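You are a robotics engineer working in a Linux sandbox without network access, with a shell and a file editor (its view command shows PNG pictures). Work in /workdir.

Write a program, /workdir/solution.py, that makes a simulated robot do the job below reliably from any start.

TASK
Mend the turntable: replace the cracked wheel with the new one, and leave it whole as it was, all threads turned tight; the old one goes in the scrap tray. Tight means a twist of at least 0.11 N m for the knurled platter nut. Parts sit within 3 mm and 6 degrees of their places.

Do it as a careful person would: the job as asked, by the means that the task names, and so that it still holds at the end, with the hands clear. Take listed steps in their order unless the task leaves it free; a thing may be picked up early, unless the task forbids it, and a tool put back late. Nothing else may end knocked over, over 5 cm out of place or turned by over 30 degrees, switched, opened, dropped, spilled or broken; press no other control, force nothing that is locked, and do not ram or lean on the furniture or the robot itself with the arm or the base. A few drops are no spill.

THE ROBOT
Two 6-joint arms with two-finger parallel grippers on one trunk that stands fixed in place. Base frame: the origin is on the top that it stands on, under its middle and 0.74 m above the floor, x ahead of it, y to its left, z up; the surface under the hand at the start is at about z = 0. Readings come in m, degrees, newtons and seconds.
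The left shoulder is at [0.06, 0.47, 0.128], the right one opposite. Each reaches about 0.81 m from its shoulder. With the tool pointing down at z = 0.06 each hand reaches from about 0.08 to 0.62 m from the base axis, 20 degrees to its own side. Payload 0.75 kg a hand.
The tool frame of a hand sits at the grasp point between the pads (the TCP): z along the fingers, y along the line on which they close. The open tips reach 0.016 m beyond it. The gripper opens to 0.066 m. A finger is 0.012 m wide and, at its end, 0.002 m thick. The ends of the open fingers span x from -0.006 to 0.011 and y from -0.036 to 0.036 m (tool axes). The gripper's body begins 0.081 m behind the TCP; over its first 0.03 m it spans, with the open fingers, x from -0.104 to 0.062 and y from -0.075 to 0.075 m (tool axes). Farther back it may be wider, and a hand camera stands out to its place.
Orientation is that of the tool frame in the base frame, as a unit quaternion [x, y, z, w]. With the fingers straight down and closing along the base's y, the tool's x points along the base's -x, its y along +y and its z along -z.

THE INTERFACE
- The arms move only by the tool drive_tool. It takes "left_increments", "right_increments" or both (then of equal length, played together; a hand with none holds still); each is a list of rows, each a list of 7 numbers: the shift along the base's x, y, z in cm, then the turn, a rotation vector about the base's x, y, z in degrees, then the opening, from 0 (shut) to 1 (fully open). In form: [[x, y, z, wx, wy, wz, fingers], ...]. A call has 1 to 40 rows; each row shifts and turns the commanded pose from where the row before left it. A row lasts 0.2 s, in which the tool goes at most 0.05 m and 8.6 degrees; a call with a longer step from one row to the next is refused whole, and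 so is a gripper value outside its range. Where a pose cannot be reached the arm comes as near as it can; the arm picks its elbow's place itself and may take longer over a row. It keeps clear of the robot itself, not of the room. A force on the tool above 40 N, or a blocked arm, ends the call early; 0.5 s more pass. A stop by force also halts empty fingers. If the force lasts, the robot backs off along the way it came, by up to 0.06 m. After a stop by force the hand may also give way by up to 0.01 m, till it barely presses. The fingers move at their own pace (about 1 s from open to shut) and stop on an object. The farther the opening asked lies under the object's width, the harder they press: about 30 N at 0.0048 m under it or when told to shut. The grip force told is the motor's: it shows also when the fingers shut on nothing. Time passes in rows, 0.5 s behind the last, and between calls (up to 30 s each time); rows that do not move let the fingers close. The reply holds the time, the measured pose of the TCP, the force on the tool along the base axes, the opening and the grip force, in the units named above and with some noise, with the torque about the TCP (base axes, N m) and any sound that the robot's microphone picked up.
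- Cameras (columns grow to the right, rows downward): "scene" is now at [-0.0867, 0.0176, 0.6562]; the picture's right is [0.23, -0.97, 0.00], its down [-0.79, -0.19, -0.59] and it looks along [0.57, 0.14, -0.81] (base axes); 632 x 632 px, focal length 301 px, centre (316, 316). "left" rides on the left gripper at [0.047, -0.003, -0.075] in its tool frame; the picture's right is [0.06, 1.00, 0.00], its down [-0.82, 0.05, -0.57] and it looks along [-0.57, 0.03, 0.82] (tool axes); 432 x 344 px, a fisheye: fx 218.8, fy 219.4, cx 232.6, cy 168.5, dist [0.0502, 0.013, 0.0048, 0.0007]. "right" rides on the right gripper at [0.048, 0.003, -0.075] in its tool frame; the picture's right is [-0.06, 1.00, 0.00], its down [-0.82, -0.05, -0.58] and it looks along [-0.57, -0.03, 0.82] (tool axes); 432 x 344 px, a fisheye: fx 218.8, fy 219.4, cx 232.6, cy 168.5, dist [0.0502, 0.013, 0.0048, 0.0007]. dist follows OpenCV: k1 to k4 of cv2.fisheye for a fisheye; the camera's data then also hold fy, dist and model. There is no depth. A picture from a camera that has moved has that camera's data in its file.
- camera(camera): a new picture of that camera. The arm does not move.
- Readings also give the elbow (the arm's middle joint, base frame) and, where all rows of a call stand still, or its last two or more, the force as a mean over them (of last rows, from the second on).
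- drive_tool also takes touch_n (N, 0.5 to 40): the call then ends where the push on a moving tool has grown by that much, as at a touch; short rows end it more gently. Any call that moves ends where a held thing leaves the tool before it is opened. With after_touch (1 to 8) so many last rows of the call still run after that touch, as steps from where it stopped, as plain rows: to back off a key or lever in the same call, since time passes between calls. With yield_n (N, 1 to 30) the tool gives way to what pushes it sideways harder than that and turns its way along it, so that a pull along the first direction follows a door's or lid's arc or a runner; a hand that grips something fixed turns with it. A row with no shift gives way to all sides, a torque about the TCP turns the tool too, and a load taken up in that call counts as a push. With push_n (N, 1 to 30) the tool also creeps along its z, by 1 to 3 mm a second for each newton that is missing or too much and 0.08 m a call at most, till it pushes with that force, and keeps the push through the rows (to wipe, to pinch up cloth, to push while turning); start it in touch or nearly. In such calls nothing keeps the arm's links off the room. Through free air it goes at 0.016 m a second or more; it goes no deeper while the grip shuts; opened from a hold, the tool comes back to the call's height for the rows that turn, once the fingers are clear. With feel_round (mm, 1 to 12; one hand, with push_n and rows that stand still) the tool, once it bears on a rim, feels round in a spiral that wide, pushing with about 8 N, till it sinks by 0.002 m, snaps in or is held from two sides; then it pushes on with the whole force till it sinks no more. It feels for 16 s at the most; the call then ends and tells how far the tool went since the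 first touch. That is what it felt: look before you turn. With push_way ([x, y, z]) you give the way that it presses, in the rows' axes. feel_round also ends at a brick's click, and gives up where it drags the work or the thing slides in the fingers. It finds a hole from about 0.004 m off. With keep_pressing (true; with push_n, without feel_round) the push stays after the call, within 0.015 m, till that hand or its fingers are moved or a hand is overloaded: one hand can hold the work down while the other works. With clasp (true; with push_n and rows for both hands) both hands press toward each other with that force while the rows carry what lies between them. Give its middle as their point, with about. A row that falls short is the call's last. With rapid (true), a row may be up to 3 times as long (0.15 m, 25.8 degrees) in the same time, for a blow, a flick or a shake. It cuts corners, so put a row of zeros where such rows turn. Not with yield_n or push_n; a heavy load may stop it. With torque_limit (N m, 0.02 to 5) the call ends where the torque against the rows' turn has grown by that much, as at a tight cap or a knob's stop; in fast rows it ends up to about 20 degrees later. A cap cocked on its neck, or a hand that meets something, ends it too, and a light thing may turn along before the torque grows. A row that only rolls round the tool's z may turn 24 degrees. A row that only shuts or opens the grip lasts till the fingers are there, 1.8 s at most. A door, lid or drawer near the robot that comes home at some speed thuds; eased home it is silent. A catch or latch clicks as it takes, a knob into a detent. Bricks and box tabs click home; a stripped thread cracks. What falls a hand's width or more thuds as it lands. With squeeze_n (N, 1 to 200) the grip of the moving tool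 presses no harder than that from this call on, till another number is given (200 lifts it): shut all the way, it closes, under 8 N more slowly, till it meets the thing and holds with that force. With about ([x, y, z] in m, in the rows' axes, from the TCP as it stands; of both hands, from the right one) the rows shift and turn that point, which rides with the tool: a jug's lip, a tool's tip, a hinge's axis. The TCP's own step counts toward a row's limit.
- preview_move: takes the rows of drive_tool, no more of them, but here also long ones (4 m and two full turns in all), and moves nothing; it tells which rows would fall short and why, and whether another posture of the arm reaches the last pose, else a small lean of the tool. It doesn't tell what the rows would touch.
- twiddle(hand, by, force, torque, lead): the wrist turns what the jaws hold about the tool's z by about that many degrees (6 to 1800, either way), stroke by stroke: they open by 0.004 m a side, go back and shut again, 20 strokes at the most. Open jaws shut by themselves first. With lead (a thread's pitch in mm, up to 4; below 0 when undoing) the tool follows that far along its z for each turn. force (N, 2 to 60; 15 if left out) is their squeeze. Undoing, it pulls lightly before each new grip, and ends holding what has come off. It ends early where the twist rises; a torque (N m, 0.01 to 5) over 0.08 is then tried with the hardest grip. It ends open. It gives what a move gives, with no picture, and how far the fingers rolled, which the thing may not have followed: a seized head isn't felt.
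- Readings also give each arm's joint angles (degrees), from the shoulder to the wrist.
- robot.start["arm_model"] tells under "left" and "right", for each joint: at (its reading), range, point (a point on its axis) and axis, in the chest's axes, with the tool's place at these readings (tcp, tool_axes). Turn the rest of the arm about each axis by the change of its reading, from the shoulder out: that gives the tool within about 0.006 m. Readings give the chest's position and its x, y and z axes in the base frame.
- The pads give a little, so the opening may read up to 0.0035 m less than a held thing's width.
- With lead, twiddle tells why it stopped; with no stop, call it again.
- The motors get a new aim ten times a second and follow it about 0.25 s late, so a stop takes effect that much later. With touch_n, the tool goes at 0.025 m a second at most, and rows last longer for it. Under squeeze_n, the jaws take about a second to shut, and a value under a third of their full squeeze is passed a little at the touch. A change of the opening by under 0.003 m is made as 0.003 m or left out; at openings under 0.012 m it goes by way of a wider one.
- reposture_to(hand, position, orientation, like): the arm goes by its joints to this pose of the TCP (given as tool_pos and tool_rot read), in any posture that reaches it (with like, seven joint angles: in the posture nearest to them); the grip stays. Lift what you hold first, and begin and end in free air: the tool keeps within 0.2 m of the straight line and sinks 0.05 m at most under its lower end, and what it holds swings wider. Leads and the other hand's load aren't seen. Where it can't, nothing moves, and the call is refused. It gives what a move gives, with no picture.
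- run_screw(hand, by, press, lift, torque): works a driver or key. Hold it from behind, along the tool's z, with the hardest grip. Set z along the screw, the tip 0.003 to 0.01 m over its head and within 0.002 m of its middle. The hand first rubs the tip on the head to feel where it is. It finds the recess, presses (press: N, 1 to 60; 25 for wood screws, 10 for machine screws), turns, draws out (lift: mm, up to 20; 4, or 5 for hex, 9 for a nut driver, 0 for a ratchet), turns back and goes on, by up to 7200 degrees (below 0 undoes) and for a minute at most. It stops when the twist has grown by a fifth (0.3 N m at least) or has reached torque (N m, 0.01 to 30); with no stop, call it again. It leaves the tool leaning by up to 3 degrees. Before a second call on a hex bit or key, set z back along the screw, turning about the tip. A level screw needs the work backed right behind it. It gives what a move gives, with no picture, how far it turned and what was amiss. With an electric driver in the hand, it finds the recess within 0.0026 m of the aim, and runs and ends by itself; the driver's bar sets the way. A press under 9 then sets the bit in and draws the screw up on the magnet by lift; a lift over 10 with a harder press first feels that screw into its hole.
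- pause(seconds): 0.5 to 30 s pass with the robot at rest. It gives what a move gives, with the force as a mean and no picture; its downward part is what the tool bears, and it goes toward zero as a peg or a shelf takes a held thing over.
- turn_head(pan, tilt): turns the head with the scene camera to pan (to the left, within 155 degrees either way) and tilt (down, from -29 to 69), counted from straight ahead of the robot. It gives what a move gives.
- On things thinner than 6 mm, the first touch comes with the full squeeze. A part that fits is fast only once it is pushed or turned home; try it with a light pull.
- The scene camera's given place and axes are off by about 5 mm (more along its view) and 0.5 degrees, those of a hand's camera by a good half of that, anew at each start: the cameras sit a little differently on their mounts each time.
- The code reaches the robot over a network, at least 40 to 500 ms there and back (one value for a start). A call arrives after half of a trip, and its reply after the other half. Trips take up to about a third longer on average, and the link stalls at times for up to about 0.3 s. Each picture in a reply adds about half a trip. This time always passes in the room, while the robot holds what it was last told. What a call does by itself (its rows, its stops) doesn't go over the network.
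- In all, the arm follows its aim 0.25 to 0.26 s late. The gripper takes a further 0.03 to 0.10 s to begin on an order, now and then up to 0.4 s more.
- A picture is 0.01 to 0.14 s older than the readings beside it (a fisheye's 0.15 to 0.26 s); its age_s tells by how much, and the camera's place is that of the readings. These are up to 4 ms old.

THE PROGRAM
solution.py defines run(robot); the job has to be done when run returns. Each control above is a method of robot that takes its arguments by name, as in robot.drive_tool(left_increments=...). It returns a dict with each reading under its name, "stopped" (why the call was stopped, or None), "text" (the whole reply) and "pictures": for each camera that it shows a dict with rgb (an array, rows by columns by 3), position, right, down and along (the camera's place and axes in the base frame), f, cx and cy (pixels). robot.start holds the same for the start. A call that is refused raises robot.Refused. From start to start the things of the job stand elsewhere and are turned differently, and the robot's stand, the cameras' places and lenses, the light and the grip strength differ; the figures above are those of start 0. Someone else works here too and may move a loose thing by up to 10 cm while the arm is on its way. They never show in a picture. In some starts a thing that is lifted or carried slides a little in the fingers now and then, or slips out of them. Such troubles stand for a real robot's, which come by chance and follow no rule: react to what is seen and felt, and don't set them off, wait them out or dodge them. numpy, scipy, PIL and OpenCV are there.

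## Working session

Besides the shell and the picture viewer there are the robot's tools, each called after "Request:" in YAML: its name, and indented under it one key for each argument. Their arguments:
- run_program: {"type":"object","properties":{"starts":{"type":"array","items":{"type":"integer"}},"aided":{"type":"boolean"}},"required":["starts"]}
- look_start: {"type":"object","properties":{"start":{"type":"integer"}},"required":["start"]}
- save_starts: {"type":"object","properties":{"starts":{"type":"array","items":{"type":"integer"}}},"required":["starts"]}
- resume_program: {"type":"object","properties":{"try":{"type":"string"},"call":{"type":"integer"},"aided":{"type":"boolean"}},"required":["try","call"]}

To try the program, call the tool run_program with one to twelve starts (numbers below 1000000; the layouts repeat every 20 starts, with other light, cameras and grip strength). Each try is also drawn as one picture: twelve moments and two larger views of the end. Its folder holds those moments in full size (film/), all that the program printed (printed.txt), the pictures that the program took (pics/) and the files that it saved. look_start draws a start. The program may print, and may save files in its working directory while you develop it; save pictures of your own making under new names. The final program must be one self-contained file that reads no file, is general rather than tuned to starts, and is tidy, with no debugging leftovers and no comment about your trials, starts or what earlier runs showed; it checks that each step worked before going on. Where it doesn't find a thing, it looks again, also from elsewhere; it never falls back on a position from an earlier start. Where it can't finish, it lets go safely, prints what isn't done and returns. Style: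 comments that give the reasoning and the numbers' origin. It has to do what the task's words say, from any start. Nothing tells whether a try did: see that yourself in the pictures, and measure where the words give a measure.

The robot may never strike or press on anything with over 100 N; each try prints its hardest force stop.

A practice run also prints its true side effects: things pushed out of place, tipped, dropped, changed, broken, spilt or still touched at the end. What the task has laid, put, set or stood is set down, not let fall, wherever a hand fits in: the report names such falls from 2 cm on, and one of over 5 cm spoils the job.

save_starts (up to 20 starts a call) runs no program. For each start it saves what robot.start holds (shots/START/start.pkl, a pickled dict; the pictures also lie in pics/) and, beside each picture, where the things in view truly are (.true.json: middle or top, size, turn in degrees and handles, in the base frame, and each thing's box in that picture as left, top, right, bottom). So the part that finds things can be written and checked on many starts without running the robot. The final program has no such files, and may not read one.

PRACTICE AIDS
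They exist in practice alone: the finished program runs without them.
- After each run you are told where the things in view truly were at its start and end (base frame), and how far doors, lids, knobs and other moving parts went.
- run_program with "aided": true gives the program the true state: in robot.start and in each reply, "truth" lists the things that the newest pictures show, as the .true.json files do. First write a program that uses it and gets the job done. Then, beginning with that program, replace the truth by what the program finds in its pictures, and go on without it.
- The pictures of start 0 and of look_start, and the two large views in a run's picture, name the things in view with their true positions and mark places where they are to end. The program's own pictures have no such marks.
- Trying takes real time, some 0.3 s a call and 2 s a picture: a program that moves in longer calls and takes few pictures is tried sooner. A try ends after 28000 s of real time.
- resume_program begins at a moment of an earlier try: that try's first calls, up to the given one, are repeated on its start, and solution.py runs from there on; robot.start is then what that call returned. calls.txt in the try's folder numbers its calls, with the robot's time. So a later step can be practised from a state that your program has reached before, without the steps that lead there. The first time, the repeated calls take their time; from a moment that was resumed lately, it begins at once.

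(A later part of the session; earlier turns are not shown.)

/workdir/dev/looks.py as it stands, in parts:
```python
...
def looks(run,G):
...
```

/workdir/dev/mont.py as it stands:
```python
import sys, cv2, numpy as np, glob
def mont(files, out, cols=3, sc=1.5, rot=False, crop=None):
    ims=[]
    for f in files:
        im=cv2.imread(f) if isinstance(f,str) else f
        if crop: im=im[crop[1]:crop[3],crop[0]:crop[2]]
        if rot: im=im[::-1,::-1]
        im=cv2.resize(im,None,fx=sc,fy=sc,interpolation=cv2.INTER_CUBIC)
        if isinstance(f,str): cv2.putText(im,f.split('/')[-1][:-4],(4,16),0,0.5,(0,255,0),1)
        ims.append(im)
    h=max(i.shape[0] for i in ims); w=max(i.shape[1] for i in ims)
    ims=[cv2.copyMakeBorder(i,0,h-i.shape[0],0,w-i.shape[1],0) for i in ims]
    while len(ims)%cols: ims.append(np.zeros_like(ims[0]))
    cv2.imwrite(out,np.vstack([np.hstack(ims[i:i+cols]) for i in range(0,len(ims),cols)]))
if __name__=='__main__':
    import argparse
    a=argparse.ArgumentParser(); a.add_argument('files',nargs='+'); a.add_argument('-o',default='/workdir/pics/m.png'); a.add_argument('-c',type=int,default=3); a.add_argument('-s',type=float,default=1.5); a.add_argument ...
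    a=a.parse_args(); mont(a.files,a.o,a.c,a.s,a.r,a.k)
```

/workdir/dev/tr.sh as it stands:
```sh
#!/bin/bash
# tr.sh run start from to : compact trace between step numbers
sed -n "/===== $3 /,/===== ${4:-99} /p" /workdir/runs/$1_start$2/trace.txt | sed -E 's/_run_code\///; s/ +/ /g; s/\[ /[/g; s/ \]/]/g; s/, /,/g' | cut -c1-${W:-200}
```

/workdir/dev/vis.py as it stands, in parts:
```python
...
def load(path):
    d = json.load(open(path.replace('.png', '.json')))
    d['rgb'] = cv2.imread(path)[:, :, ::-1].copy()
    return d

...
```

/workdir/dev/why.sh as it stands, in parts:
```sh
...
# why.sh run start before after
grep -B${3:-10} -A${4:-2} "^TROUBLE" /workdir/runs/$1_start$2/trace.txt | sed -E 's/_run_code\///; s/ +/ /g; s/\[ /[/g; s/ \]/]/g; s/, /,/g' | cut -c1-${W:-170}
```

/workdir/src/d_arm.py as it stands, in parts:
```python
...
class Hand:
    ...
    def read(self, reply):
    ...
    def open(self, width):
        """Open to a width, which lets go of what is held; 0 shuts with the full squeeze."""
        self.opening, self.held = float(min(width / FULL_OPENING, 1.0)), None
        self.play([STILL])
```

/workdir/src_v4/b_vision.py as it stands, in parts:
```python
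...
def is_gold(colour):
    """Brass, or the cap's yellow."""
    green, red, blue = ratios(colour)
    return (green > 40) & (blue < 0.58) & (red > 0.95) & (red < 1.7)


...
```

View /workdir/runs/025_start3913/film.png

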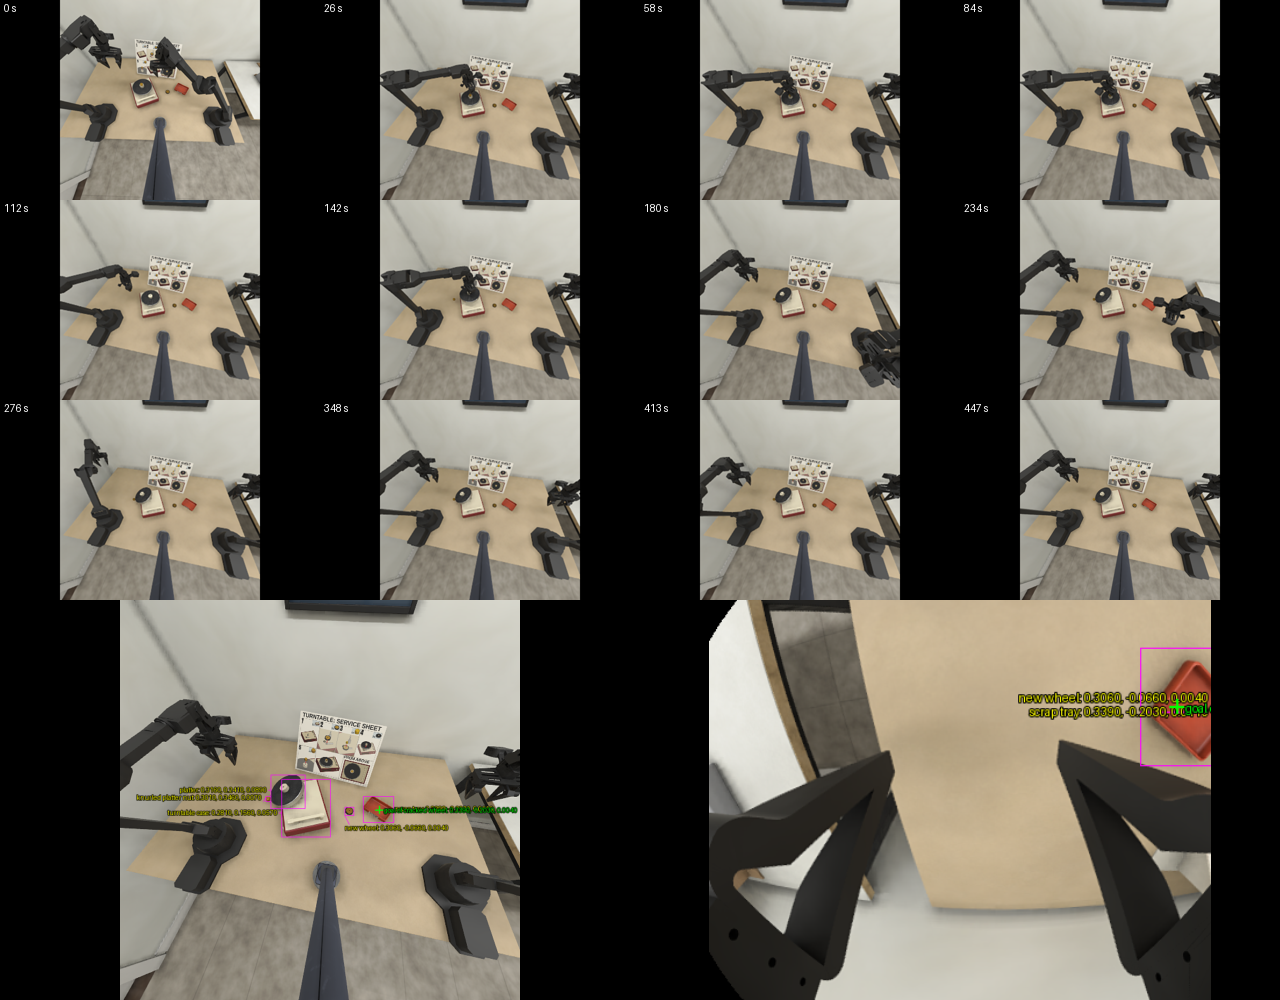

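```bash
cd /workdir && W=190 dev/tr.sh 025 3913 2 | head -90; ls runs/025_start3913/pics | head -80
```

```text
===== 2 remove_platter call 77
 78 128.1 L reach_round/open/play2 n=1 p=[299.3 344.1 45.9] F=[2.2,-0.7,-4.2] Tz=0.02 w=53.8 q6=-20.4 
 79 133.1 L travel/arrive/play2 n=22 p=[305.7 166. 152.2] F=[-0.2,0.2,3.7] Tz=0.04 w=53.8 q6=-0.3 
 80 134.1 L arrive/creep/play2 n=2 p=[303.6 164. 149.8] F=[0.5,0.1,1.9] Tz=0.01 w=53.8 q6=-0.2 
 creep miss [-0.12 0.96 0.46]
 81 cam left reach_round/see_part/see_case
 TRUTH knurled platter nut (0.301,0.346,0.007) 133.0 0
 fit 145 0.58 moved [-0.35 -0.72 -0.06] [-0.14 -0.19 -0.16]
 case [282.15 161.53] -156.7 tool in case [-26.86 3.28 147.75] tilt [0.07 -0.06] offs [0. 0.15 0.11 -3.33 0.07 -0.6] shift [-3.6 -2.78 -0.11]
 part platter [306.44 171.87 62.] in tool [3.06 0.51 85.75] dz -0.1 
 82 136.6 L reach_round/creep/play2 n=8 p=[303.5 165.1 110.7] F=[0.5,0.6,2.4] Tz=0.0 w=53.8 q6=-0.3 
 creep miss [0.18 0.21 -0.69]
 83 cam left reach_round/see_part/see_case
 fit 103 0.44 moved [0.38 0.85 0.36] [0.13 0.13 0.15]
 case [282.15 161.53] -156.7 tool in case [-26.34 1.56 108.62] tilt [-0.02 0.2] offs [0. 0.16 0.11 -3.37 0. -0.53] shift [-4.41 -2.27 -0.16]
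 part platter [306.44 171.87 62.] in tool [1.54 0.5 46.62] dz -0.2 
 84 137.9 L reach_round/creep/play2 n=2 p=[304.4 165.1 106.2] F=[1.1,0.1,2.3] Tz=-0.01 w=53.8 q6=-0.2 
 creep miss [-0.12 -0.14 -0.18]
 85 138.9 L grip/open/play2 n=1 p=[303.9 165.7 104.1] F=[-0.5,0.0,3.2] Tz=-0.03 w=35.8 q6=-0.1 
 86 141.8 L rise/go/play2 n=12 p=[300.5 165.9 163.5] F=[1.3,-2.0,-6.1] Tz=0.01 w=35.8 q6=0.0 
 87 cam left remove_platter/park/fetch
 TRUTH platter (0.302,0.167,0.143) -156.0 1
 fit 68 0.72 moved [-0.2 -0.02 -0.08] [-0.32 0.09 -0.]
 held True platter [0.96 -0.11 40.07] tilt [0.32 0.1] off seat [2.55 -2. 59.32]
 free_spot platter [345. 475. 0.]
 88 145.8 L travel/arrive/play2 n=40 p=[320.1 284.8 182.8] F=[-0.9,1.1,-1.5] Tz=0.0 w=0.0 q6=-0.1 stopped in row 14 (left hand): the held thing left the tool; the commanded pose is now the m
TROUBLE the platter has slipped out of the fingers ['remove_platter','park','set_down','travel','arrive','drive','play2','play']
 -- recover
 89 146.9 L recover/relax/play2 n=3 p=[319.7 284.4 183.] F=[-0.2,-0.6,-2.8] Tz=0.0 w=0.0 q6=-0.3 
 90 147.9 L recover/open/play2 n=1 p=[320.1 285. 183.] F=[1.5,-1.7,-2.5] Tz=0.02 w=16.0 q6=-0.3 
 91 149.1 R recover/relax/play2 n=3 p=[308.8 -472.6 230.8] F=[-2.3,-0.3,-0.3] Tz=0.02 w=65.9 q6=-0.5 
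 92 149.8 R recover/open/play2 n=1 p=[308.8 -472.6 230.8] F=[-2.3,-0.8,-1.6] Tz=0.02 w=65.9 q6=-0.5 
 93 150.6 R _recover/recover/anchor n=0 p=[309.5 -472. 229.6] F=[-2.4,-0.5,-1.6] Tz=0.02 w=65.9 q6=-0.2 
 94 155.2 L withdraw/go/play2 n=20 p=[313.6 460.4 235.3] F=[0.4,-0.6,-3.3] Tz=0.05 w=16.0 q6=0.2 
 95 155.9 L _recover/recover/anchor n=0 p=[313.5 460.7 235.7] F=[4.3,0.1,2.5] Tz=0.02 w=16.0 q6=0.1 
 96 cam scene _recover/recover/overview
 TRUTH platter (0.316,0.241,0.089) -144.0 23
 fit 74 0.29 moved [-2.13 -2.12 1.43] [0. 0. 0.73]
 97 cam scene fetch/locate/overview
 98 158.5 L overlook/open/play2 n=1 p=[313.5 460.7 235.5] F=[1.4,-1.4,0.4] Tz=0.04 w=65.6 q6=0.1 
 99 161.9 L travel/arrive/play2 n=14 p=[298. 274.7 188.6] F=[1.0,-0.7,2.3] Tz=0.02 w=65.6 q6=-0.6 
 100 163.8 L travel/arrive/play2 n=7 p=[298.3 274. 196.5] F=[0.3,0.6,2.3] Tz=-0.04 w=65.6 q6=-0.5 
 101 164.8 L arrive/creep/play2 n=2 p=[298.2 272.8 191.1] F=[0.5,-0.2,2.4] Tz=0.01 w=65.6 q6=-0.5 
 creep miss [-0.14 0.32 0.85]
 102 cam left fetch/locate/see_part
 fit 47 0.28 moved [-6.7 -0.34 -2.86] [0.59 0.18 -0.]
 fit 50 0.3 moved [-6.54 -1.49 -4.51] [0.76 0.23 0.]
 fit 9 0.06 moved [13.09 -1.42 -4.] [0.14 0.08 0.]
 fit 2 0.02 moved [-0.31 4.58 0.78] [0.08 0.13 0.]
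 fit 1 0.01 moved [0.11 2.05 0.26] [0.04 0.07 0.]
 fit 10 0.08 moved [7.76 1.45 -0.35] [-0.06 -0.05 -0.]
 fit 4 0.04 moved [1.12 -3.85 -0.7] [0.12 0. -0.]
 fit 8 0.08 moved [-6.14 10.68 -0.81] [-0.14 -0.02 0.]
 fit 12 0.07 moved [5.4 16.18 -0.27] [0.09 -0.22 0.]
 part platter
 103 165.8 L overlook/open/play2 n=1 p=[298.2 272.8 191.1] F=[0.1,0.1,2.2] Tz=-0.01 w=65.6 q6=-0.5 
 104 167.8 L travel/arrive/play2 n=7 p=[301. 275.1 196.7] F=[0.5,-0.7,3.2] Tz=0.01 w=65.6 q6=-0.8 
 105 168.8 L arrive/creep/play2 n=2 p=[299.6 273.8 191.7] F=[0.1,-0.6,3.6] Tz=0.02 w=65.6 q6=-0.8 
 creep miss [0.58 0.3 0.21]
 106 cam left fetch/locate/see_part
 fit 47 0.28 moved [-6.79 0.1 -3.32] [0.51 0.21 -0.]
 fit 47 0.28 moved [-6.32 0.31 -5.83] [1.09 0.19 -0.]
 fit 10 0.08 moved [10.77 2.57 -1.25] [0.07 -0.03 0.]
 fit 1 0.01 moved [0.07 4.75 0.51] [0.11 0.16 0.]
 fit 1 0.01 moved [0.09 3.54 0.39] [0.08 0.12 0.]
 fit 4 0.03 moved [-0.26 0.01 0.01] [-0. -0. -0.]
 fit 5 0.03 moved [-6.78 -1.62 -1.75] [0.17 0.11 0.]
 fit 4 0.04 moved [-1.89 -5.48 -1.12] [0.14 -0.04 0.]
 fit 8 0.08 moved [-5.66 11.62 -0.6] [-0.15 -0.04 0.]
 fit 5 0.03 moved [-0.93 -8.36 -2.53] [0.1 0.22 0.]
 part platter
 107 171.7 L withdraw/go/play2 n=10 p=[312.9 461.5 232.2] F=[0.0,0.6,-3.5] Tz=-0.02 w=65.6 q6=0.1 
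 108 172.4 R overlook/open/play2 n=1 p=[309.5 -471.9 229.6] F=[-0.2,-0.1,0.4] Tz=-0.01 w=65.9 q6=-0.2 
 109 180.4 R travel/arrive/play2 n=37 p=[-59.1 -308.4 191.3] F=[0.9,1.3,3.1] Tz=-0.01 w=65.9 q6=0.5 
 110 181.4 R arrive/creep/play2 n=2 p=[-59.3 -309.2 189.8] F=[0.6,0.9,2.4] Tz=-0.04 w=65.9 q6=0.5 
 creep miss [0.16 -0.19 0.2]
 111 cam right fetch/locate/see_part
 part platter
 112 188.7 R withdraw/go/play2 n=33 p=[310.5 -469.5 227.3] F=[-4.2,0.5,-2.3] Tz=0.01 w=65.9 q6=-0.8 
 113 189.5 L overlook/open/play2 n=1 p=[313. 461.6 232.2] F=[1.6,-0.3,-4.1] Tz=0.02 w=65.6 q6=0.1 
 114 194.8 L travel/arrive/play2 n=24 p=[134.1 89. 192.9] F=[0.0,0.3,2.3] Tz=-0.02 w=65.6 q6=0.1 
 creep miss [0.37 0.67 -0.63]
 115 cam left fetch/locate/see_part
 part platter
 116 195.7 L overlook/open/play2 n=1 p=[134.1 89. 192.9] F=[0.0,-0.8,2.7] Tz=0.01 w=65.6 q6=0.1 
 117 199.3 L travel/arrive/play2 n=15 p=[296. 80.9 196.9] F=[0.4,0.5,2.7] Tz=-0.02 w=65.6 q6=0.0 
 118 200.3 L arrive/creep/play2 n=2 p=[293.7 78.9 190.9] F=[-0.1,0.9,0.7] Tz=-0.01 w=65.6 q6=0.1 
 creep miss [0.08 0.55 1.41]
 119 cam left fetch/locate/see_part
 part platter
000_left.json
000_left.png
000_right.json
000_right.png
000_scene.json
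000_scene.png
005_scene.json
005_scene.png
008_left.json
008_left.png
010_left.json
010_left.png
013_left.json
013_left.png
016_right.json
016_right.png
018_right.json
018_right.png
020_right.json
020_right.png
025_left.json
025_left.png
030_left.json
030_left.png
033_left.json
033_left.png
078_left.json
078_left.png
083_left.json
083_left.png
100_left.json
100_left.png
102_left.json
102_left.png
107_left.json
107_left.png
117_scene.json
117_scene.png
118_scene.json
118_scene.png
123_left.json
123_left.png
128_left.json
128_left.png
134_right.json
134_right.png
139_left.json
139_left.png
143_left.json
143_left.png
148_left.json
148_left.png
152_left.json
152_left.png
157_left.json
157_left.png
161_left.json
161_left.png
167_right.json
167_right.png
171_right.json
171_right.png
175_right.json
175_right.png
180_right.json
180_right.png
188_scene.json
188_scene.png
189_scene.json
189_scene.png
193_left.json
193_left.png
197_left.json
197_left.png
202_left.json
202_left.png
206_left.json
206_left.png
211_left.json
211_left.png
```

```bash
cd /workdir && python3 dev/mont.py runs/025_start3913/pics/117_scene.png runs/025_start3913/pics/123_left.png runs/025_start3913/pics/143_left.png runs/025_start3913/pics/152_left.png -c 2 -s 1.3; for r in runs/0*; do grep -l "platter has slipped" $r/printed.txt $r/trace.txt 2>/dev/null | head -1; done; grep -h "TRUTH platter" runs/025_start3913/trace.txt
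```

```text
runs/018_start516/printed.txt
runs/018_start718/printed.txt
runs/022_start6205/printed.txt
runs/025_start3913/printed.txt
        TRUTH platter (0.305, 0.166, 0.084) -156.0 0
        TRUTH platter (0.302, 0.167, 0.143) -156.0 1
        TRUTH platter (0.316, 0.241, 0.089) -144.0 23
```

View /workdir/pics/m.png

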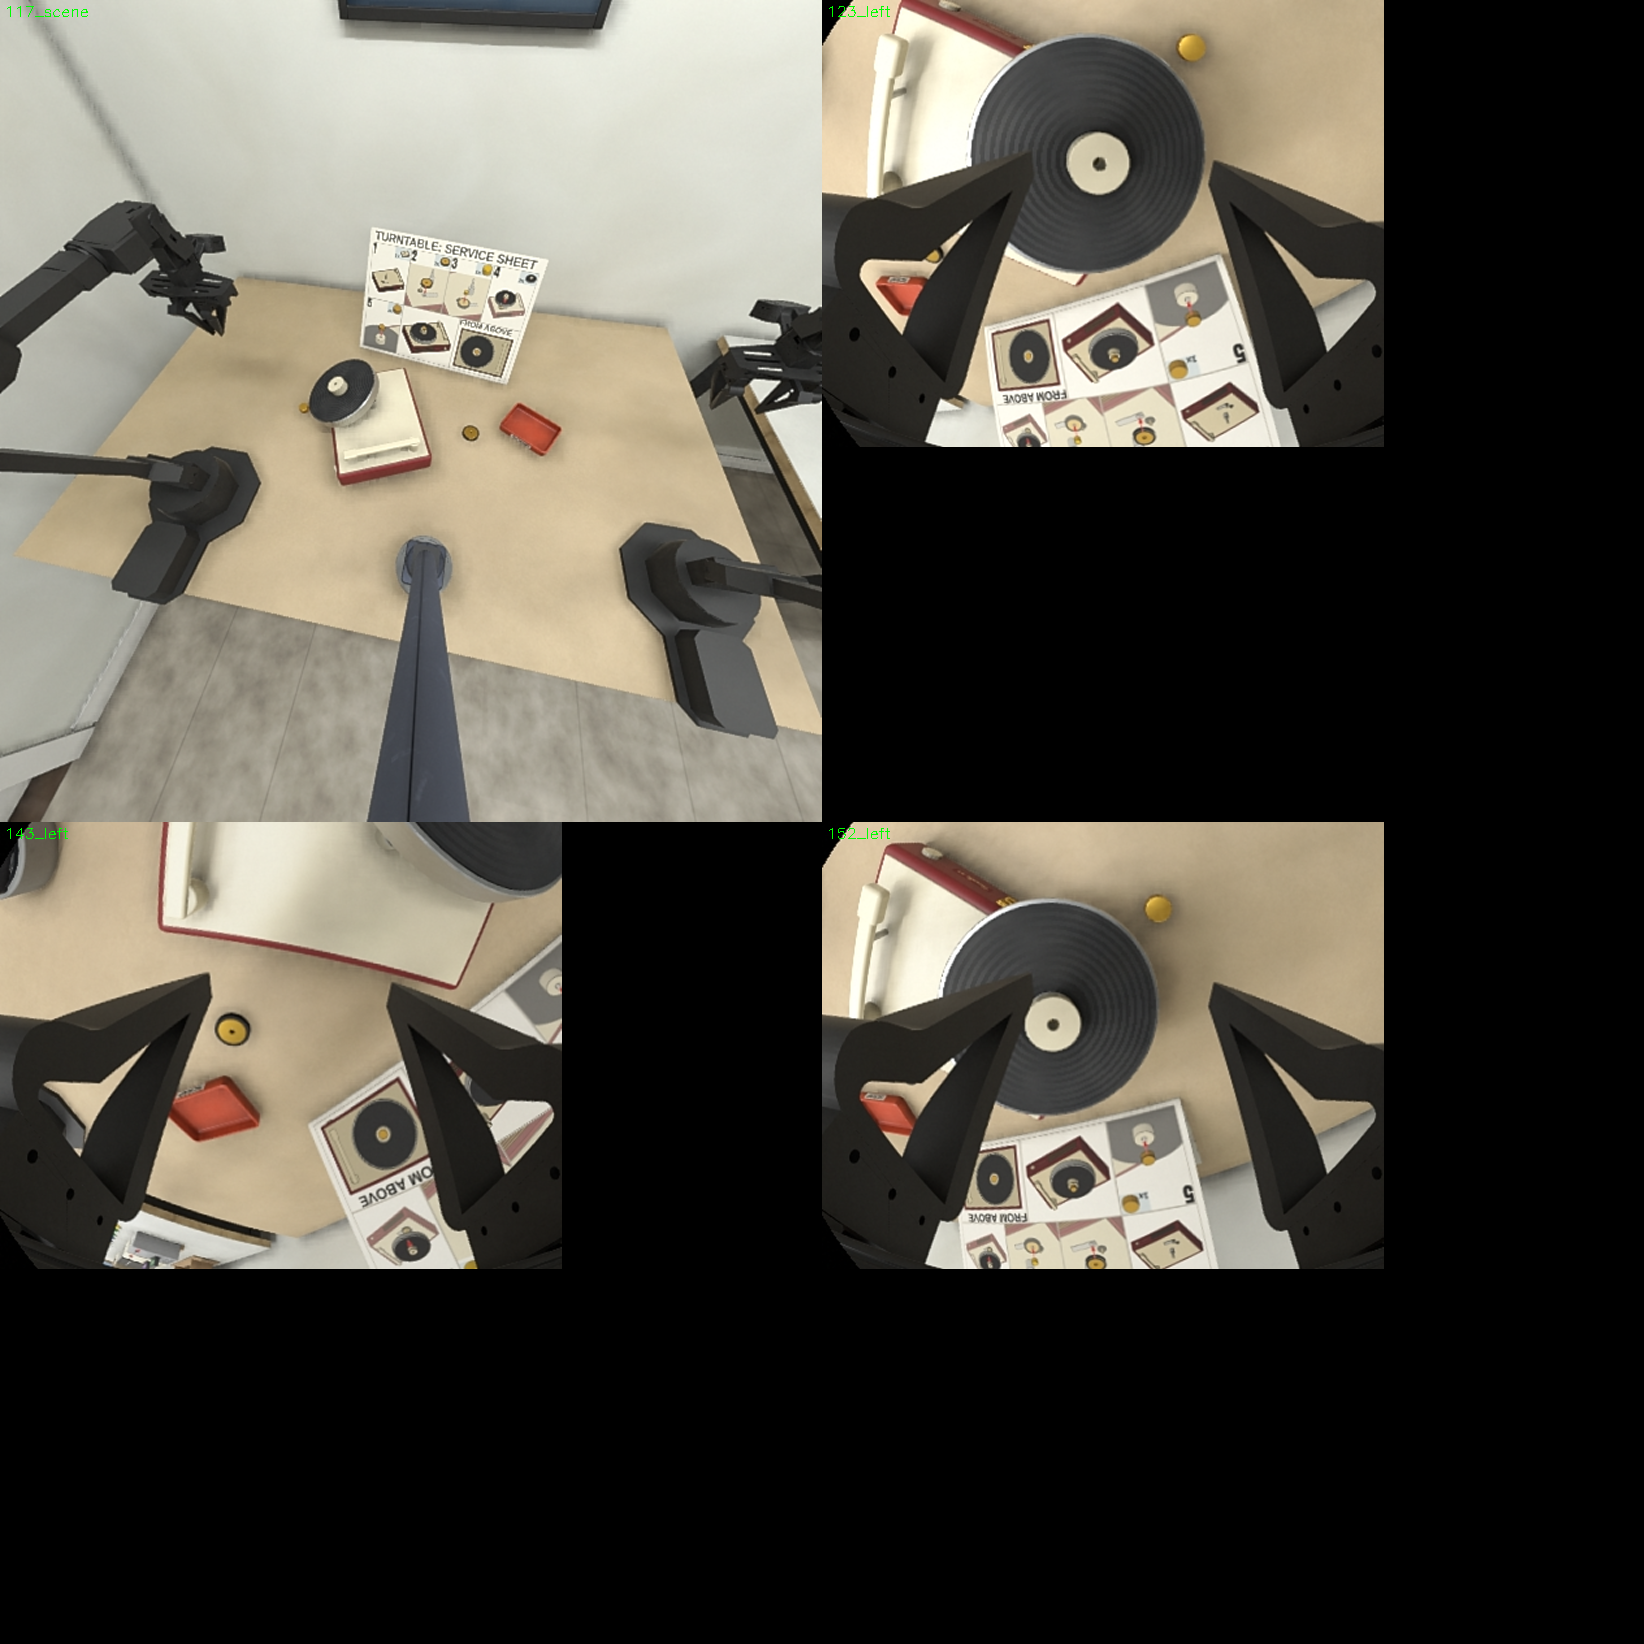

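```bash
cd /workdir && for s in 3708 2714 2916; do echo "#### $s"; grep -n "TRUTH knurled\|TROUBLE\|INJECT\|part nut\|=====\|free_spot nut" runs/025_start$s/trace.txt | sed -E 's/ +/ /g; s/\[ /[/g; s/ \]/]/g; s/, /,/g' | cut -c1-170 | awk '/INJECT drop \(.nut/{s=1} s' | grep -v "===== [2-7]" | head -60; done
```

```text
#### 3708
92:INJECT drop ('nut',1) 38
95:TROUBLE the nut has slipped out of the fingers ['remove_nut','park','set_down','travel','arrive','drive','play2']
106: TRUTH knurled platter nut (0.255,0.048,0.093) -88.0 180
114: part nut [253.55 50.3 86.] in tool [-36.25 -4.22 101.3] dz 0.0 [-0.42 0.91 0.]
121: part nut [254.11 50.05 86.] in tool [-0.2 0.04 57.21] dz 0.0 [0. 0. -1.]
126: part nut [254.45 50.26 86.] in tool [-0.86 -0.54 23.55] dz -0.0 [0. 0. -1.]
132: TRUTH knurled platter nut (0.253,0.048,0.104) -90.0 179
134: free_spot nut [300. 280. 0.]
140: TRUTH knurled platter nut (0.299,0.279,0.026) -153.0 179
159: TRUTH knurled platter nut (0.299,0.279,0.007) -155.0 180
235:INJECT drop ('cap',1) 71
238:TROUBLE the cap has slipped out of the fingers ['remove_cap','park','set_down','travel','arrive','drive','play2']
702:===== 8 start_nut call 407
710: part nut [300.66 282.13 0.] in tool [0.29 0.53 55.39] dz -1.2 [0. 0. -1.]
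715: part nut [301.02 282.15 0.] in tool [-0.91 1.96 23.91] dz -0.3 [0. 0. -1.]
724: TRUTH knurled platter nut (0.297,0.278,0.02) -158.0 179
726: free_spot nut [260. 300. 0.]
731: TRUTH knurled platter nut (0.259,0.296,0.028) -60.0 179
750: TRUTH knurled platter nut (0.257,0.297,0.007) -61.0 180
752: part nut
753:TROUBLE the nut is not where it was ['start_nut','fetch_upright','take','reach_round','see']
770: part nut [257.16 299.89 0.] in tool [-41.55 -0.51 188.24] dz -2.9 [0. 0. -1.]
779: part nut [259.58 300.2 0.] in tool [-0.96 1.58 57.71] dz -1.1 [0. 0. -1.]
785: part nut [260.02 300.27 0.] in tool [-1.47 0.15 22.79] dz -0.5 [0. 0. -1.]
791: TRUTH knurled platter nut (0.257,0.297,0.021) -61.0 179
793: free_spot nut [260. 300. 0.]
798: TRUTH knurled platter nut (0.257,0.296,0.027) 29.0 179
817: TRUTH knurled platter nut (0.257,0.296,0.007) 29.0 180
819: part nut
820:TROUBLE the nut is not where it was ['start_nut','fetch_upright','take','reach_round','see']
837: part nut [256.88 298.99 0.] in tool [-44.24 -1.36 188.39] dz -2.6 [0. 0. -1.]
843: TRUTH knurled platter nut (0.353,0.306,0.007) 34.0 180
845: part nut
846:TROUBLE the nut is not where it was ['start_nut','fetch_upright','fetch','take','reach_round','see']
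864: part nut [354.22 307.12 0.] in tool [-45.36 -2.26 190.23] dz -2.9 [0. 0. -1.]
871: part nut [355.32 308.25 0.] in tool [-1.1 1.34 58.27] dz -0.8 
877: part nut [356.42 308.23 0.] in tool [-0.69 0.24 24.9] dz -0.4 [0. 0. -1.]
884: TRUTH knurled platter nut (0.353,0.306,0.019) 37.0 180
886: free_spot nut [385. 365. 0.]
891: TRUTH knurled platter nut (0.382,0.362,0.027) 138.0 179
912: part nut [386.83 365.19 0.] in tool [-21.89 -1.92 49.73] dz -1.1 
922: part nut
923:TROUBLE the nut is not where it was ['start_nut','fetch_upright','take','reach_round','see']
#### 2714
722:INJECT drop ('nut',2) 41
725:TROUBLE the nut has slipped out of the fingers ['start_nut','slide_on','travel','arrive','drive','play2']
736: TRUTH knurled platter nut (0.273,0.342,0.007) 175.0 0
745: part nut [275.82 340.89 0.] in tool [-42.56 5.72 190.66] dz 1.7 
752: part nut [275.67 343.52 0.] in tool [2.62 -0.53 57.16] dz 1.7 
757: part nut [275.1 344.61 0.] in tool [1.36 0.41 24.06] dz 0.6 
764: TRUTH knurled platter nut (0.272,0.342,0.019) 176.0 1
769:TROUBLE the nut has slipped out of the fingers ['start_nut','slide_on','travel','arrive','drive','play2','play']
780: TRUTH knurled platter nut (0.298,0.302,0.011) -158.0 88
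788: part nut
794: part nut
800: part nut [297.96 301.26 0.] in tool [-60.37 131.01 190.41] dz 0.6 [-0.34 0.94 0.]
806: part nut [302.01 304. 0.] in tool [3.88 3.48 57.29] dz 0.6 [-0.42 0.91 0.]
811: part nut [301.91 305.03 0.] in tool [1.63 -0.45 42.4] dz 0.6 [-0.42 0.91 0.]
815: part nut [301.63 305.42 0.] in tool [0.48 0.13 24.01] dz 0.6 [-0.5 0.87 0.]
822: TRUTH knurled platter nut (0.296,0.302,0.024) -157.0 88
824: free_spot nut [325. 425. 0.]
830: TRUTH knurled platter nut (0.324,0.41,0.038) 50.0 138
855: part nut [326.67 407. 0.] in tool [17.92 -5.19 54.21] dz -2.5 
861: part nut [326.65 407.44 0.] in tool [-0.57 -0.35 42.58] dz -0.6 [0. 0. -1.]
867: part nut [326.22 407.94 0.] in tool [-0.98 0.6 24.58] dz 0.1 [0. 0. -1.]
877: TRUTH knurled platter nut (0.322,0.42,0.027) 57.0 179
897: part nut [326.47 427.33 0.] in tool [-24.09 -0.99 49.1] dz 0.3 
904: part nut
905:TROUBLE the nut is not where it was ['start_nut','fetch_upright','take','reach_round','see']
923: part nut [326.67 421.08 0.] in tool [-47.02 8.16 190.02] dz 0.2 [0. 0. -1.]
930: part nut [325.53 424.33 0.] in tool [1.49 2.76 56.07] dz -0.3 [0. 0. -1.]
936: part nut [325.41 424.79 0.] in tool [-0.24 -0.01 42.31] dz -0.3 [0. 0. -1.]
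942: part nut [325.41 424.96 0.] in tool [-0.51 0.67 23.91] dz 0.2 [0. 0. -1.]
948: TRUTH knurled platter nut (0.322,0.42,0.02) 57.0 179
950: free_spot nut [325. 425. 0.]
955: TRUTH knurled platter nut (0.324,0.42,0.027) 148.0 178
975: TRUTH knurled platter nut (0.323,0.42,0.007) 148.0 180
977: part nut [326.58 426.54 0.] in tool [-23.67 -0.51 50.03] dz 0.3 
983: part nut
984:TROUBLE the nut is not where it was ['start_nut','fetch_upright','take','reach_round','see']
#### 2916
660:INJECT drop ('nut',2) 72
663:TROUBLE the nut has slipped out of the fingers ['start_nut','slide_on','travel','arrive','drive','play2']
674: TRUTH knurled platter nut (0.259,0.281,0.007) -167.0 0
684: part nut [265.76 279.87 0.] in tool [-42.49 7.45 188.51] dz 0.5 
690: TRUTH knurled platter nut (0.222,0.374,0.007) -153.0 0
692: part nut
693:TROUBLE the nut is not where it was ['start_nut','fetch_upright','fetch','take','reach_round','see']
711: part nut [231.69 373. 0.] in tool [4.26 8.27 197.02] dz 7.4 
718: part nut [229.83 374.7 0.] in tool [2.27 -0.34 51.25] dz 1.9 
723: part nut [229.91 374.62 0.] in tool [0.7 0.14 24.1] dz 1.7 
732: TRUTH knurled platter nut (0.223,0.373,0.021) -152.0 0
740: TRUTH knurled platter nut (0.182,0.039,0.135) -4.0 2
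749: TRUTH knurled platter nut (0.181,0.041,0.136) -5.0 1
757: TRUTH knurled platter nut (0.181,0.042,0.126) -5.0 1
777:===== 9 tighten_nut call 461
783: TRUTH knurled platter nut (0.182,0.041,0.118) 24.0 0
786: part nut [184.74 40.87 105.6] in tool [-0.53 0.11 58.05] dz 0.3 
793: part nut [184.74 40.87 105.6] in tool [-0.52 0.4 26.74] dz 0.2 
831:===== 10 stand_clear call 643
835: TRUTH knurled platter nut (0.182,0.042,0.113) -4.0 0
```

```bash
cd /workdir && for s in 2001 2409 3302 3505 4015 2612 3118 3200; do echo "#### $s"; grep  "TRUTH knurled\|TROUBLE\|INJECT\|part cap.*\[.*\[.*\[\|part nut.*\[.*\[.*\[\|stopped" runs/025_start$s/trace.txt | sed -E 's/ +/ /g; s/\[ /[/g; s/ \]/]/g; s/, /,/g; s/knurled platter //; s/in tool//' | cut -c1-110 | awk '/INJECT/{s=1} s' | awk '{ if ($1=="part") {k=$2 $NF; if (k==last) next; last=k} else last=""; print}' | head -24; done
```

```text
#### 2001
INJECT drop ('nut',1) 29
TROUBLE the nut has slipped out of the fingers ['remove_nut','park','set_down','travel','arrive','drive','play
 TRUTH nut (0.224,0.249,0.093) -17.0 180
 part nut [216.31 256.68 86.]  [-24.21 -5.11 102.73] dz 0.1 [0. 0. -1.]
 TRUTH nut (0.222,0.249,0.105) -16.0 179
 TRUTH nut (0.309,0.382,0.027) 69.0 179
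INJECT drop ('cap',2) 65
TROUBLE the cap has slipped out of the fingers ['fit_cap','slide_on','travel','arrive','drive','play2']
 part nut [305.79 391.22 0.]  [0.81 1.11 57.25] dz 0.2 [0. 0. -1.]
 TRUTH nut (0.309,0.38,0.02) 69.0 179
 TRUTH nut (0.333,0.434,0.027) 152.0 180
 TRUTH nut (0.333,0.434,0.007) 151.0 180
 part nut [330.51 446.13 0.]  [-22.7 -0.19 50.2] dz -0.4 [0. 0. -1.]
 TRUTH nut (0.333,0.43,0.032) 170.0 103
 TRUTH nut (0.335,0.426,0.011) 176.0 88
 part nut [332.2 435.79 0.]  [8.35 -2.32 56.96] dz -0.2 [0.09 1. 0.]
 TRUTH nut (0.333,0.429,0.038) -169.0 41
 TRUTH nut (0.334,0.42,0.007) -164.0 0
 TRUTH nut (0.334,0.418,0.021) -163.0 1
 TRUTH nut (0.202,0.198,0.135) -149.0 1
 TRUTH nut (0.202,0.201,0.137) -149.0 0
 TRUTH nut (0.202,0.201,0.125) -149.0 0
 TRUTH nut (0.203,0.201,0.118) -111.0 0
 TRUTH nut (0.203,0.201,0.113) -145.0 0
#### 2409
INJECT drop ('nut',1) 35
TROUBLE the nut has slipped out of the fingers ['remove_nut','park','set_down','travel','arrive','drive','play
 TRUTH nut (0.312,0.275,0.093) 102.0 180
 part nut [312.98 263.46 86.]  [-1.47 1.66 57.48] dz -0.5 [0. 0. -1.]
 TRUTH nut (0.311,0.274,0.104) 103.0 179
 TRUTH nut (0.312,0.416,0.025) 77.0 180
INJECT drop ('cap',2) 68
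TROUBLE the cap has slipped out of the fingers ['fit_cap','slide_on','travel','arrive','drive','play2']
 TRUTH nut (0.218,0.439,0.007) 65.0 180
 part nut [214.34 429.35 0.]  [63.99 -74.66 59.24] dz 2.4 [0. 0. -1.]
 TRUTH nut (0.218,0.44,0.019) 66.0 180
 TRUTH nut (0.295,0.517,0.025) -179.0 179
 TRUTH nut (0.296,0.518,0.007) 180.0 180
 TRUTH nut (0.298,0.513,0.031) -173.0 101
 TRUTH nut (0.299,0.513,0.011) -170.0 88
 part nut [294.53 504.49 0.]  [8.04 -4.81 56.4] dz 0.7 [-0.17 0.98 0.]
 TRUTH nut (0.298,0.51,0.039) -154.0 41
 TRUTH nut (0.299,0.505,0.007) -148.0 0
 TRUTH nut (0.298,0.501,0.02) -148.0 1
 TRUTH nut (0.34,0.247,0.137) -126.0 1
 TRUTH nut (0.337,0.248,0.135) -125.0 1
 TRUTH nut (0.338,0.247,0.125) -126.0 1
 TRUTH nut (0.337,0.248,0.118) -86.0 0
 TRUTH nut (0.337,0.248,0.113) -120.0 0
#### 3302
INJECT drop ('nut',1) 29
TROUBLE the nut has slipped out of the fingers ['remove_nut','park','set_down','travel','arrive','drive','play
 TRUTH nut (0.216,0.489,0.011) 119.0 88
 part nut [212.14 491.51 0.]  [47.02 -2.95 190.62] dz -0.3 [0.87 0.5 0.]
 TRUTH nut (0.216,0.489,0.025) 113.0 87
 TRUTH nut (0.29,0.43,0.03) 145.0 87
 TRUTH nut (0.289,0.431,0.011) 148.0 88
INJECT drop ('cap',2) 52
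TROUBLE the cap has slipped out of the fingers ['fit_cap','slide_on','travel','arrive','drive','play2']
 386 643.4 L fit_loosely/feel/play2 n=2 p=[264.7 256.7 101.9] F=[0.3,-0.4,2.4] Tz=0.01 w=36.4 q6=0.0 {'push_n'
 part nut [285.66 437.84 0.]  [-3.89 0.99 55.01] dz 0.1 [0.42 0.91 0.]
 TRUTH nut (0.289,0.431,0.025) 149.0 89
 TRUTH nut (0.294,0.519,0.038) -102.0 135
 part nut [297.55 516.23 0.]  [-0.25 -0.3 42.78] dz -1.4 [0. 0. -1.]
 TRUTH nut (0.286,0.528,0.027) -98.0 179
 TRUTH nut (0.287,0.528,0.007) -98.0 180
 TRUTH nut (0.292,0.522,0.032) -139.0 102
 TRUTH nut (0.291,0.521,0.011) -168.0 88
 part nut [289.1 528.25 0.]  [9.14 -3.62 57.42] dz -1.7 [-0.34 0.94 0.]
 TRUTH nut (0.292,0.521,0.04) 135.0 41
 TRUTH nut (0.295,0.514,0.007) 128.0 0
 TRUTH nut (0.294,0.512,0.02) 129.0 1
 TRUTH nut (0.258,0.251,0.137) 137.0 1
 TRUTH nut (0.256,0.252,0.126) 136.0 1
#### 3505
INJECT drop ('cap',2) 54
TROUBLE the cap has slipped out of the fingers ['fit_cap','slide_on','travel','arrive','drive','play2']
 TRUTH nut (0.278,0.319,0.019) -177.0 1
INJECT drop ('nut',2) 42
TROUBLE the nut has slipped out of the fingers ['start_nut','slide_on','travel','arrive','drive','play2']
 TRUTH nut (0.279,0.319,0.007) -179.0 0
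 TRUTH nut (0.277,0.319,0.019) -179.0 1
 TRUTH nut (0.258,0.146,0.135) -10.0 2
 TRUTH nut (0.256,0.147,0.134) -11.0 2
 TRUTH nut (0.256,0.146,0.126) -11.0 2
 TRUTH nut (0.257,0.147,0.118) 26.0 0
 TRUTH nut (0.257,0.148,0.113) -11.0 0
#### 4015
INJECT drop ('nut',1) 29
TROUBLE the nut has slipped out of the fingers ['remove_nut','park','set_down','travel','arrive','drive','play
 TRUTH nut (0.438,0.615,0.011) 36.0 88
 part nut [435.76 619.86 0.]  [-1.84 -0.73 54.83] dz 1.5 [-0.57 0.82 0.]
 TRUTH nut (0.439,0.612,0.024) 35.0 88
 TRUTH nut (0.362,0.466,0.031) 91.0 88
 TRUTH nut (0.361,0.465,0.011) 91.0 88
INJECT drop ('cap',1) 37
TROUBLE the cap has slipped out of the fingers ['remove_cap','park','set_down','travel','arrive','drive','play
 246 380.4 L fit_loosely/feel/play2 n=2 p=[248.3 340.7 78.9] F=[0.0,-0.1,3.7] Tz=0.02 w=38.9 q6=158.9 {'push_n
 322 497.1 L fit_loosely/feel/play2 n=2 p=[269.3 281.1 126.3] F=[-1.3,0.5,-3.1] Tz=0.03 w=36.0 q6=-4.8 {'push_
 part nut [360.86 473.12 0.]  [-1.16 3.6 56.65] dz 1.4 [1. 0. 0.]
 TRUTH nut (0.361,0.462,0.023) 91.0 88
 TRUTH nut (0.364,0.506,0.036) -152.0 40
 TRUTH nut (0.365,0.501,0.007) -149.0 0
 TRUTH nut (0.365,0.5,0.019) -147.0 1
 TRUTH nut (0.268,0.277,0.136) -127.0 1
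 TRUTH nut (0.268,0.279,0.124) -128.0 1
 TRUTH nut (0.267,0.28,0.118) -88.0 0
 TRUTH nut (0.267,0.28,0.113) -125.0 0
#### 2612
INJECT drop ('nut',1) 29
TROUBLE the nut has slipped out of the fingers ['remove_nut','park','set_down','travel','arrive','drive','play
 TRUTH nut (0.279,0.329,0.09) 68.0 178
 part nut [281.14 329.6 86.]  [-35.11 -20.14 103.53] dz 0.1 [0. 0. -1.]
 TRUTH nut (0.278,0.329,0.103) 73.0 178
 TRUTH nut (0.32,0.466,0.024) 104.0 179
 174 301.6 R bear_down/strain/play2 n=4 p=[245.2 193.5 80.6] F=[-2.6,-13.6,-1.2] Tz=-0.01 w=0.0 q6=-2.7 stoppe
 290 507.4 L fit_loosely/feel/play2 n=2 p=[269.3 309.3 80.] F=[-0.2,0.1,4.6] Tz=0.0 w=38.3 q6=-162.5 {'push_n'
INJECT drop ('cap',2) 54
TROUBLE the cap has slipped out of the fingers ['fit_cap','slide_on','travel','arrive','drive','play2']
 part nut [330.28 464.85 0.]  [-5.1 0.07 55.08] dz -0.8 [0. 0. -1.]
 TRUTH nut (0.322,0.464,0.02) 108.0 180
 TRUTH nut (0.339,0.515,0.027) -151.0 180
 TRUTH nut (0.339,0.514,0.007) -151.0 180
 TRUTH nut (0.342,0.509,0.032) -165.0 103
 TRUTH nut (0.34,0.507,0.011) -173.0 88
 part nut [351.47 506.79 0.]  [9.99 -1.84 56.58] dz -1.2 [-0.17 0.98 0.]
 TRUTH nut (0.343,0.509,0.039) 172.0 41
 TRUTH nut (0.343,0.502,0.007) 167.0 0
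 TRUTH nut (0.343,0.502,0.02) 167.0 0
 TRUTH nut (0.287,0.255,0.137) -173.0 1
 TRUTH nut (0.289,0.255,0.125) -173.0 1
 TRUTH nut (0.288,0.256,0.118) -138.0 0
 TRUTH nut (0.288,0.256,0.113) -169.0 0
#### 3118
INJECT drop ('cap',1) 68
TROUBLE the cap has slipped out of the fingers ['remove_cap','park','set_down','travel','arrive','drive','play
 363 638.9 L fit_loosely/feel/play2 n=2 p=[241. 129.4 113.1] F=[1.4,-1.8,0.9] Tz=0.03 w=37.1 q6=0.6 {'push_n':
 364 642.4 L fit_loosely/feel/play2 n=2 p=[241. 129.5 101.3] F=[-0.4,0.6,5.0] Tz=-0.01 w=37.1 q6=0.7 {'push_n'
 TRUTH nut (0.255,0.333,0.02) -134.0 1
INJECT drop ('nut',2) 41
TROUBLE the nut has slipped out of the fingers ['start_nut','slide_on','travel','arrive','drive','play2']
 TRUTH nut (0.265,0.343,0.007) -136.0 0
 TRUTH nut (0.263,0.344,0.019) -135.0 0
 TRUTH nut (0.236,0.133,0.135) 7.0 2
 TRUTH nut (0.237,0.136,0.135) 6.0 1
 TRUTH nut (0.237,0.136,0.126) 6.0 2
 TRUTH nut (0.237,0.136,0.118) 39.0 0
 TRUTH nut (0.237,0.136,0.113) 9.0 0
#### 3200
INJECT drop ('cap',1) 54
TROUBLE the cap has slipped out of the fingers ['remove_cap','park','set_down','travel','arrive','drive','play
 TRUTH nut (0.327,0.385,0.018) -116.0 0
INJECT drop ('nut',2) 43
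TROUBLE the nut has slipped out of the fingers ['start_nut','slide_on','travel','arrive','drive','play2']
 TRUTH nut (0.326,0.383,0.007) -120.0 0
 TRUTH nut (0.326,0.383,0.019) -121.0 1
 TRUTH nut (0.24,0.204,0.136) -2.0 1
 TRUTH nut (0.24,0.206,0.126) -2.0 2
 TRUTH nut (0.24,0.206,0.118) 31.0 0
 TRUTH nut (0.24,0.207,0.113) 0.0 0
```

```bash
cd /workdir && sed -n 744,753p runs/025_start3708/trace.txt | cut -c1-200; sed -n 892,905p runs/025_start2714/trace.txt | cut -c1-200; cat dev/looks.py dev/lie.py dev/load.py
```

```text
 433  636.2 L set_down/let_go/anchor n=0 p=[255.9 290.7  45.5] F=[1.2, 0.3, -4.3] Tz=0.01 w=40.5 q6=93.7   
 434  636.9 L reach_round/open/play2 n=1 p=[255.9 290.7  45.5] F=[0.8, 0.2, -5.3] Tz=-0.01 w=40.5 q6=93.7   
 435  640.1 L travel/arrive/play2 n=13 p=[260.3 301.   54. ] F=[0.9, 0.4, 2.9] Tz=-0.01 w=40.5 q6=51.9   
 436  641.0 L arrive/creep/play2 n=2 p=[257.9 302.6  50.4] F=[1.4, 0.0, 2.3] Tz=0.05 w=40.5 q6=51.8   
        creep miss [-0.2  -0.12  0.99]
 437 cam left take/reach_round/see_part
        TRUTH knurled platter nut (0.257, 0.297, 0.007) -61.0 180
        fit 3 0.08 moved [ 4.7  -4.01 -0.24] [ 0.   -0.03 -0.  ]
        part nut
TROUBLE the nut is not where it was ['start_nut', 'fetch_upright', 'take', 'reach_round', 'see']
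 536  888.2 L arrive/creep/play2 n=2 p=[328.7 428.2  57.2] F=[0.8, 0.6, 3.9] Tz=-0.08 w=40.2 q6=51.4   
 537  889.2 L arrive/creep/play2 n=2 p=[328.7 426.1  57.5] F=[2.2, 1.0, 2.2] Tz=-0.08 w=40.2 q6=51.6   
        creep miss [-0.48  0.76  0.86]
 538 cam left take/reach_round/see_part
        fit 19 0.51 moved [ 3.64 -2.89  0.13] [-0.01  0.02 -0.  ]
        part nut [326.47 427.33   0.  ] in tool [-24.09  -0.99  49.1 ] dz 0.3 
 539  891.6 L travel/arrive/play2 n=7 p=[332.8 429.8  47.6] F=[1.6, 1.1, 3.4] Tz=-0.09 w=40.2 q6=49.2   
 540  892.7 L arrive/creep/play2 n=2 p=[329.9 429.6  42.3] F=[0.9, 1.2, 2.5] Tz=-0.05 w=40.2 q6=49.0   
        creep miss [ 0.3  -0.35  0.57]
 541 cam left take/reach_round/see_part
        fit 3 0.08 moved [-1.98  0.57  1.02] [-0.   -0.01 -0.  ]
        fit 14 0.38 moved [0.42 0.26 0.07] [ 0. -0.  0.]
        part nut
TROUBLE the nut is not where it was ['start_nut', 'fetch_upright', 'take', 'reach_round', 'see']
"""pairs Hand.look records of a run with its picture files"""
import re,glob,pickle,os
def looks(run,G):
    L=pickle.load(open(f'/workdir/runs/{run}/looks.pkl','rb'))
    cams=[(int(m[1]),m[2],m[3]) for m in (re.match(r'\s*(\d+) cam (\w+) (\S*)',l) for l in open(f'/workdir/runs/{run}/trace.txt')) if m]
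    files=[f for f in sorted(glob.glob(f'/workdir/runs/{run}/pics/*.png'),key=lambda f:int(os.path.basename(f).split('_')[0])) if not os.path.basename(f).startswith('000_')]
    # align from the end for resumed runs
    for off in range(len(files)-len(cams)+1):
        if all(f.endswith(f'_{c[1]}.png') for f,c in zip(files[off:],cams)) and (off==0 and cams[0][0]<8 or len(files)-len(cams)-off in (0,2)): break
    out={}
    for (n,side,who),f in zip(cams,files[off:]):
        if n in L:
            d=dict(L[n]); p=G['Picture'](G['loadpic'](f),d['gains']); p.camera=d['camera'].copy()
            np=G['np'];cv2=G['cv2']
            for corners in G['on_fingers'](G['FINGER_COVER'],d['width']):
                border=np.linspace(corners,np.roll(corners,-1,axis=0),6,axis=1).reshape(-1,3)
                border=[np.round(p.pixels(border,d['mount'])).astype(np.int32)]
                cv2.fillPoly(p.clear,border,0); cv2.polylines(p.clear,border,True,0,3)
            d.update(pic=p,file=f,who=who); out[n]=d
    return out
exec(open('/workdir/dev/load.py').read())
from looks import looks
import re,os
def collect():
    out=[]
    for run in sorted(os.listdir('/workdir/runs')):
        if run[:3] not in ('018','019','020','021') or not os.path.exists(f'/workdir/runs/{run}/looks.pkl'): continue
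        L=looks(run,globals()); n=None; tilt={'cap':0,'nut':0}; dz0=0
        for l in open(f'/workdir/runs/{run}/trace.txt'):
            m=re.match(r'\s*(\d+) cam',l)
            if m: n=int(m[1])
            m=re.match(r'\s+TRUTH .* (cap|nut) \(.*\) (\S+) (\S+)',l)
            if m: tilt[m[1]]=(float(m[3]),float(m[2]))
            m=re.match(r'\s+part (cap|nut) \[([^\]]*)\] in tool \[([^\]]*)\]',l)
            if m and n in L:
                s=np.array(m[2].split(),float)/1000; t=np.array(m[3].split(),float)
                if s[2]<0.06 or abs(s[2]-.086)<.001:
                    p=L[n]['pic']; out.append(dict(run=run,n=n,name=m[1],spot=s,tool=t,tilt=tilt[m[1]],pic=dict(p.__dict__),mount=L[n]['mount']))
    for o in out: o['pic']['rgb']=o['pic']['rgb'].astype(np.float16); o['pic']['clear']=o['pic']['clear'].astype(np.uint8)
    pickle.dump(out,open('/tmp/lie.pkl','wb')); print(len(out))
if __name__=='__main__': collect()
import sys, glob, pickle, json
sys.path.insert(0,'/workdir/dev')
exec(''.join(open(f).read() for f in sorted(glob.glob('/workdir/src/[a-y]_*.py'))))
from mont import mont
np.set_printoptions(precision=2,suppress=True,linewidth=200)
def drawo(pic,cam,outs,sc=2,reach=None,im=None):
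    if im is None: im=cv2.resize(np.clip(pic.rgb[:,:,::-1],0,255).astype(np.uint8),None,fx=sc,fy=sc,interpolation=cv2.INTER_CUBIC)
    for o in outs:
        for u in (pic.pixels(o.points,cam)+.5)*sc-.5:
            if np.abs(u).max()<5000: cv2.circle(im,(int(round(u[0])),int(round(u[1]))),1,(255,0,255),-1)
        if reach:
            for u in (find_edges(pic,cam,o,reach)[1]+.5)*sc-.5: cv2.circle(im,(int(round(u[0])),int(round(u[1]))),1,(0,255,0),-1)
    return im
def loadpic(path):
    d=json.load(open(path.replace('.png','.json'))); d['rgb']=cv2.imread(path)[:,:,::-1].copy(); return d
```

```bash
cd /workdir && cat > /tmp/v.py <<'E'
exec(open('/workdir/dev/load.py').read())
from looks import looks
ims=[]
for run,ns in (('025_start3708',(437,)),('025_start2714',(538,541))):
    L=looks(run,globals())
    for n in ns:
        p=L[n]['pic']; im=np.clip(p.rgb[:,:,::-1],0,255).astype(np.uint8); g=is_gold(p.rgb)
        ims.append(np.hstack([im,np.repeat(g[...,None],3,2).astype(np.uint8)*255]))
cv2.imwrite('/workdir/pics/m.png',np.vstack(ims))
E
python3 /tmp/v.py
```

```text
(no output)
```

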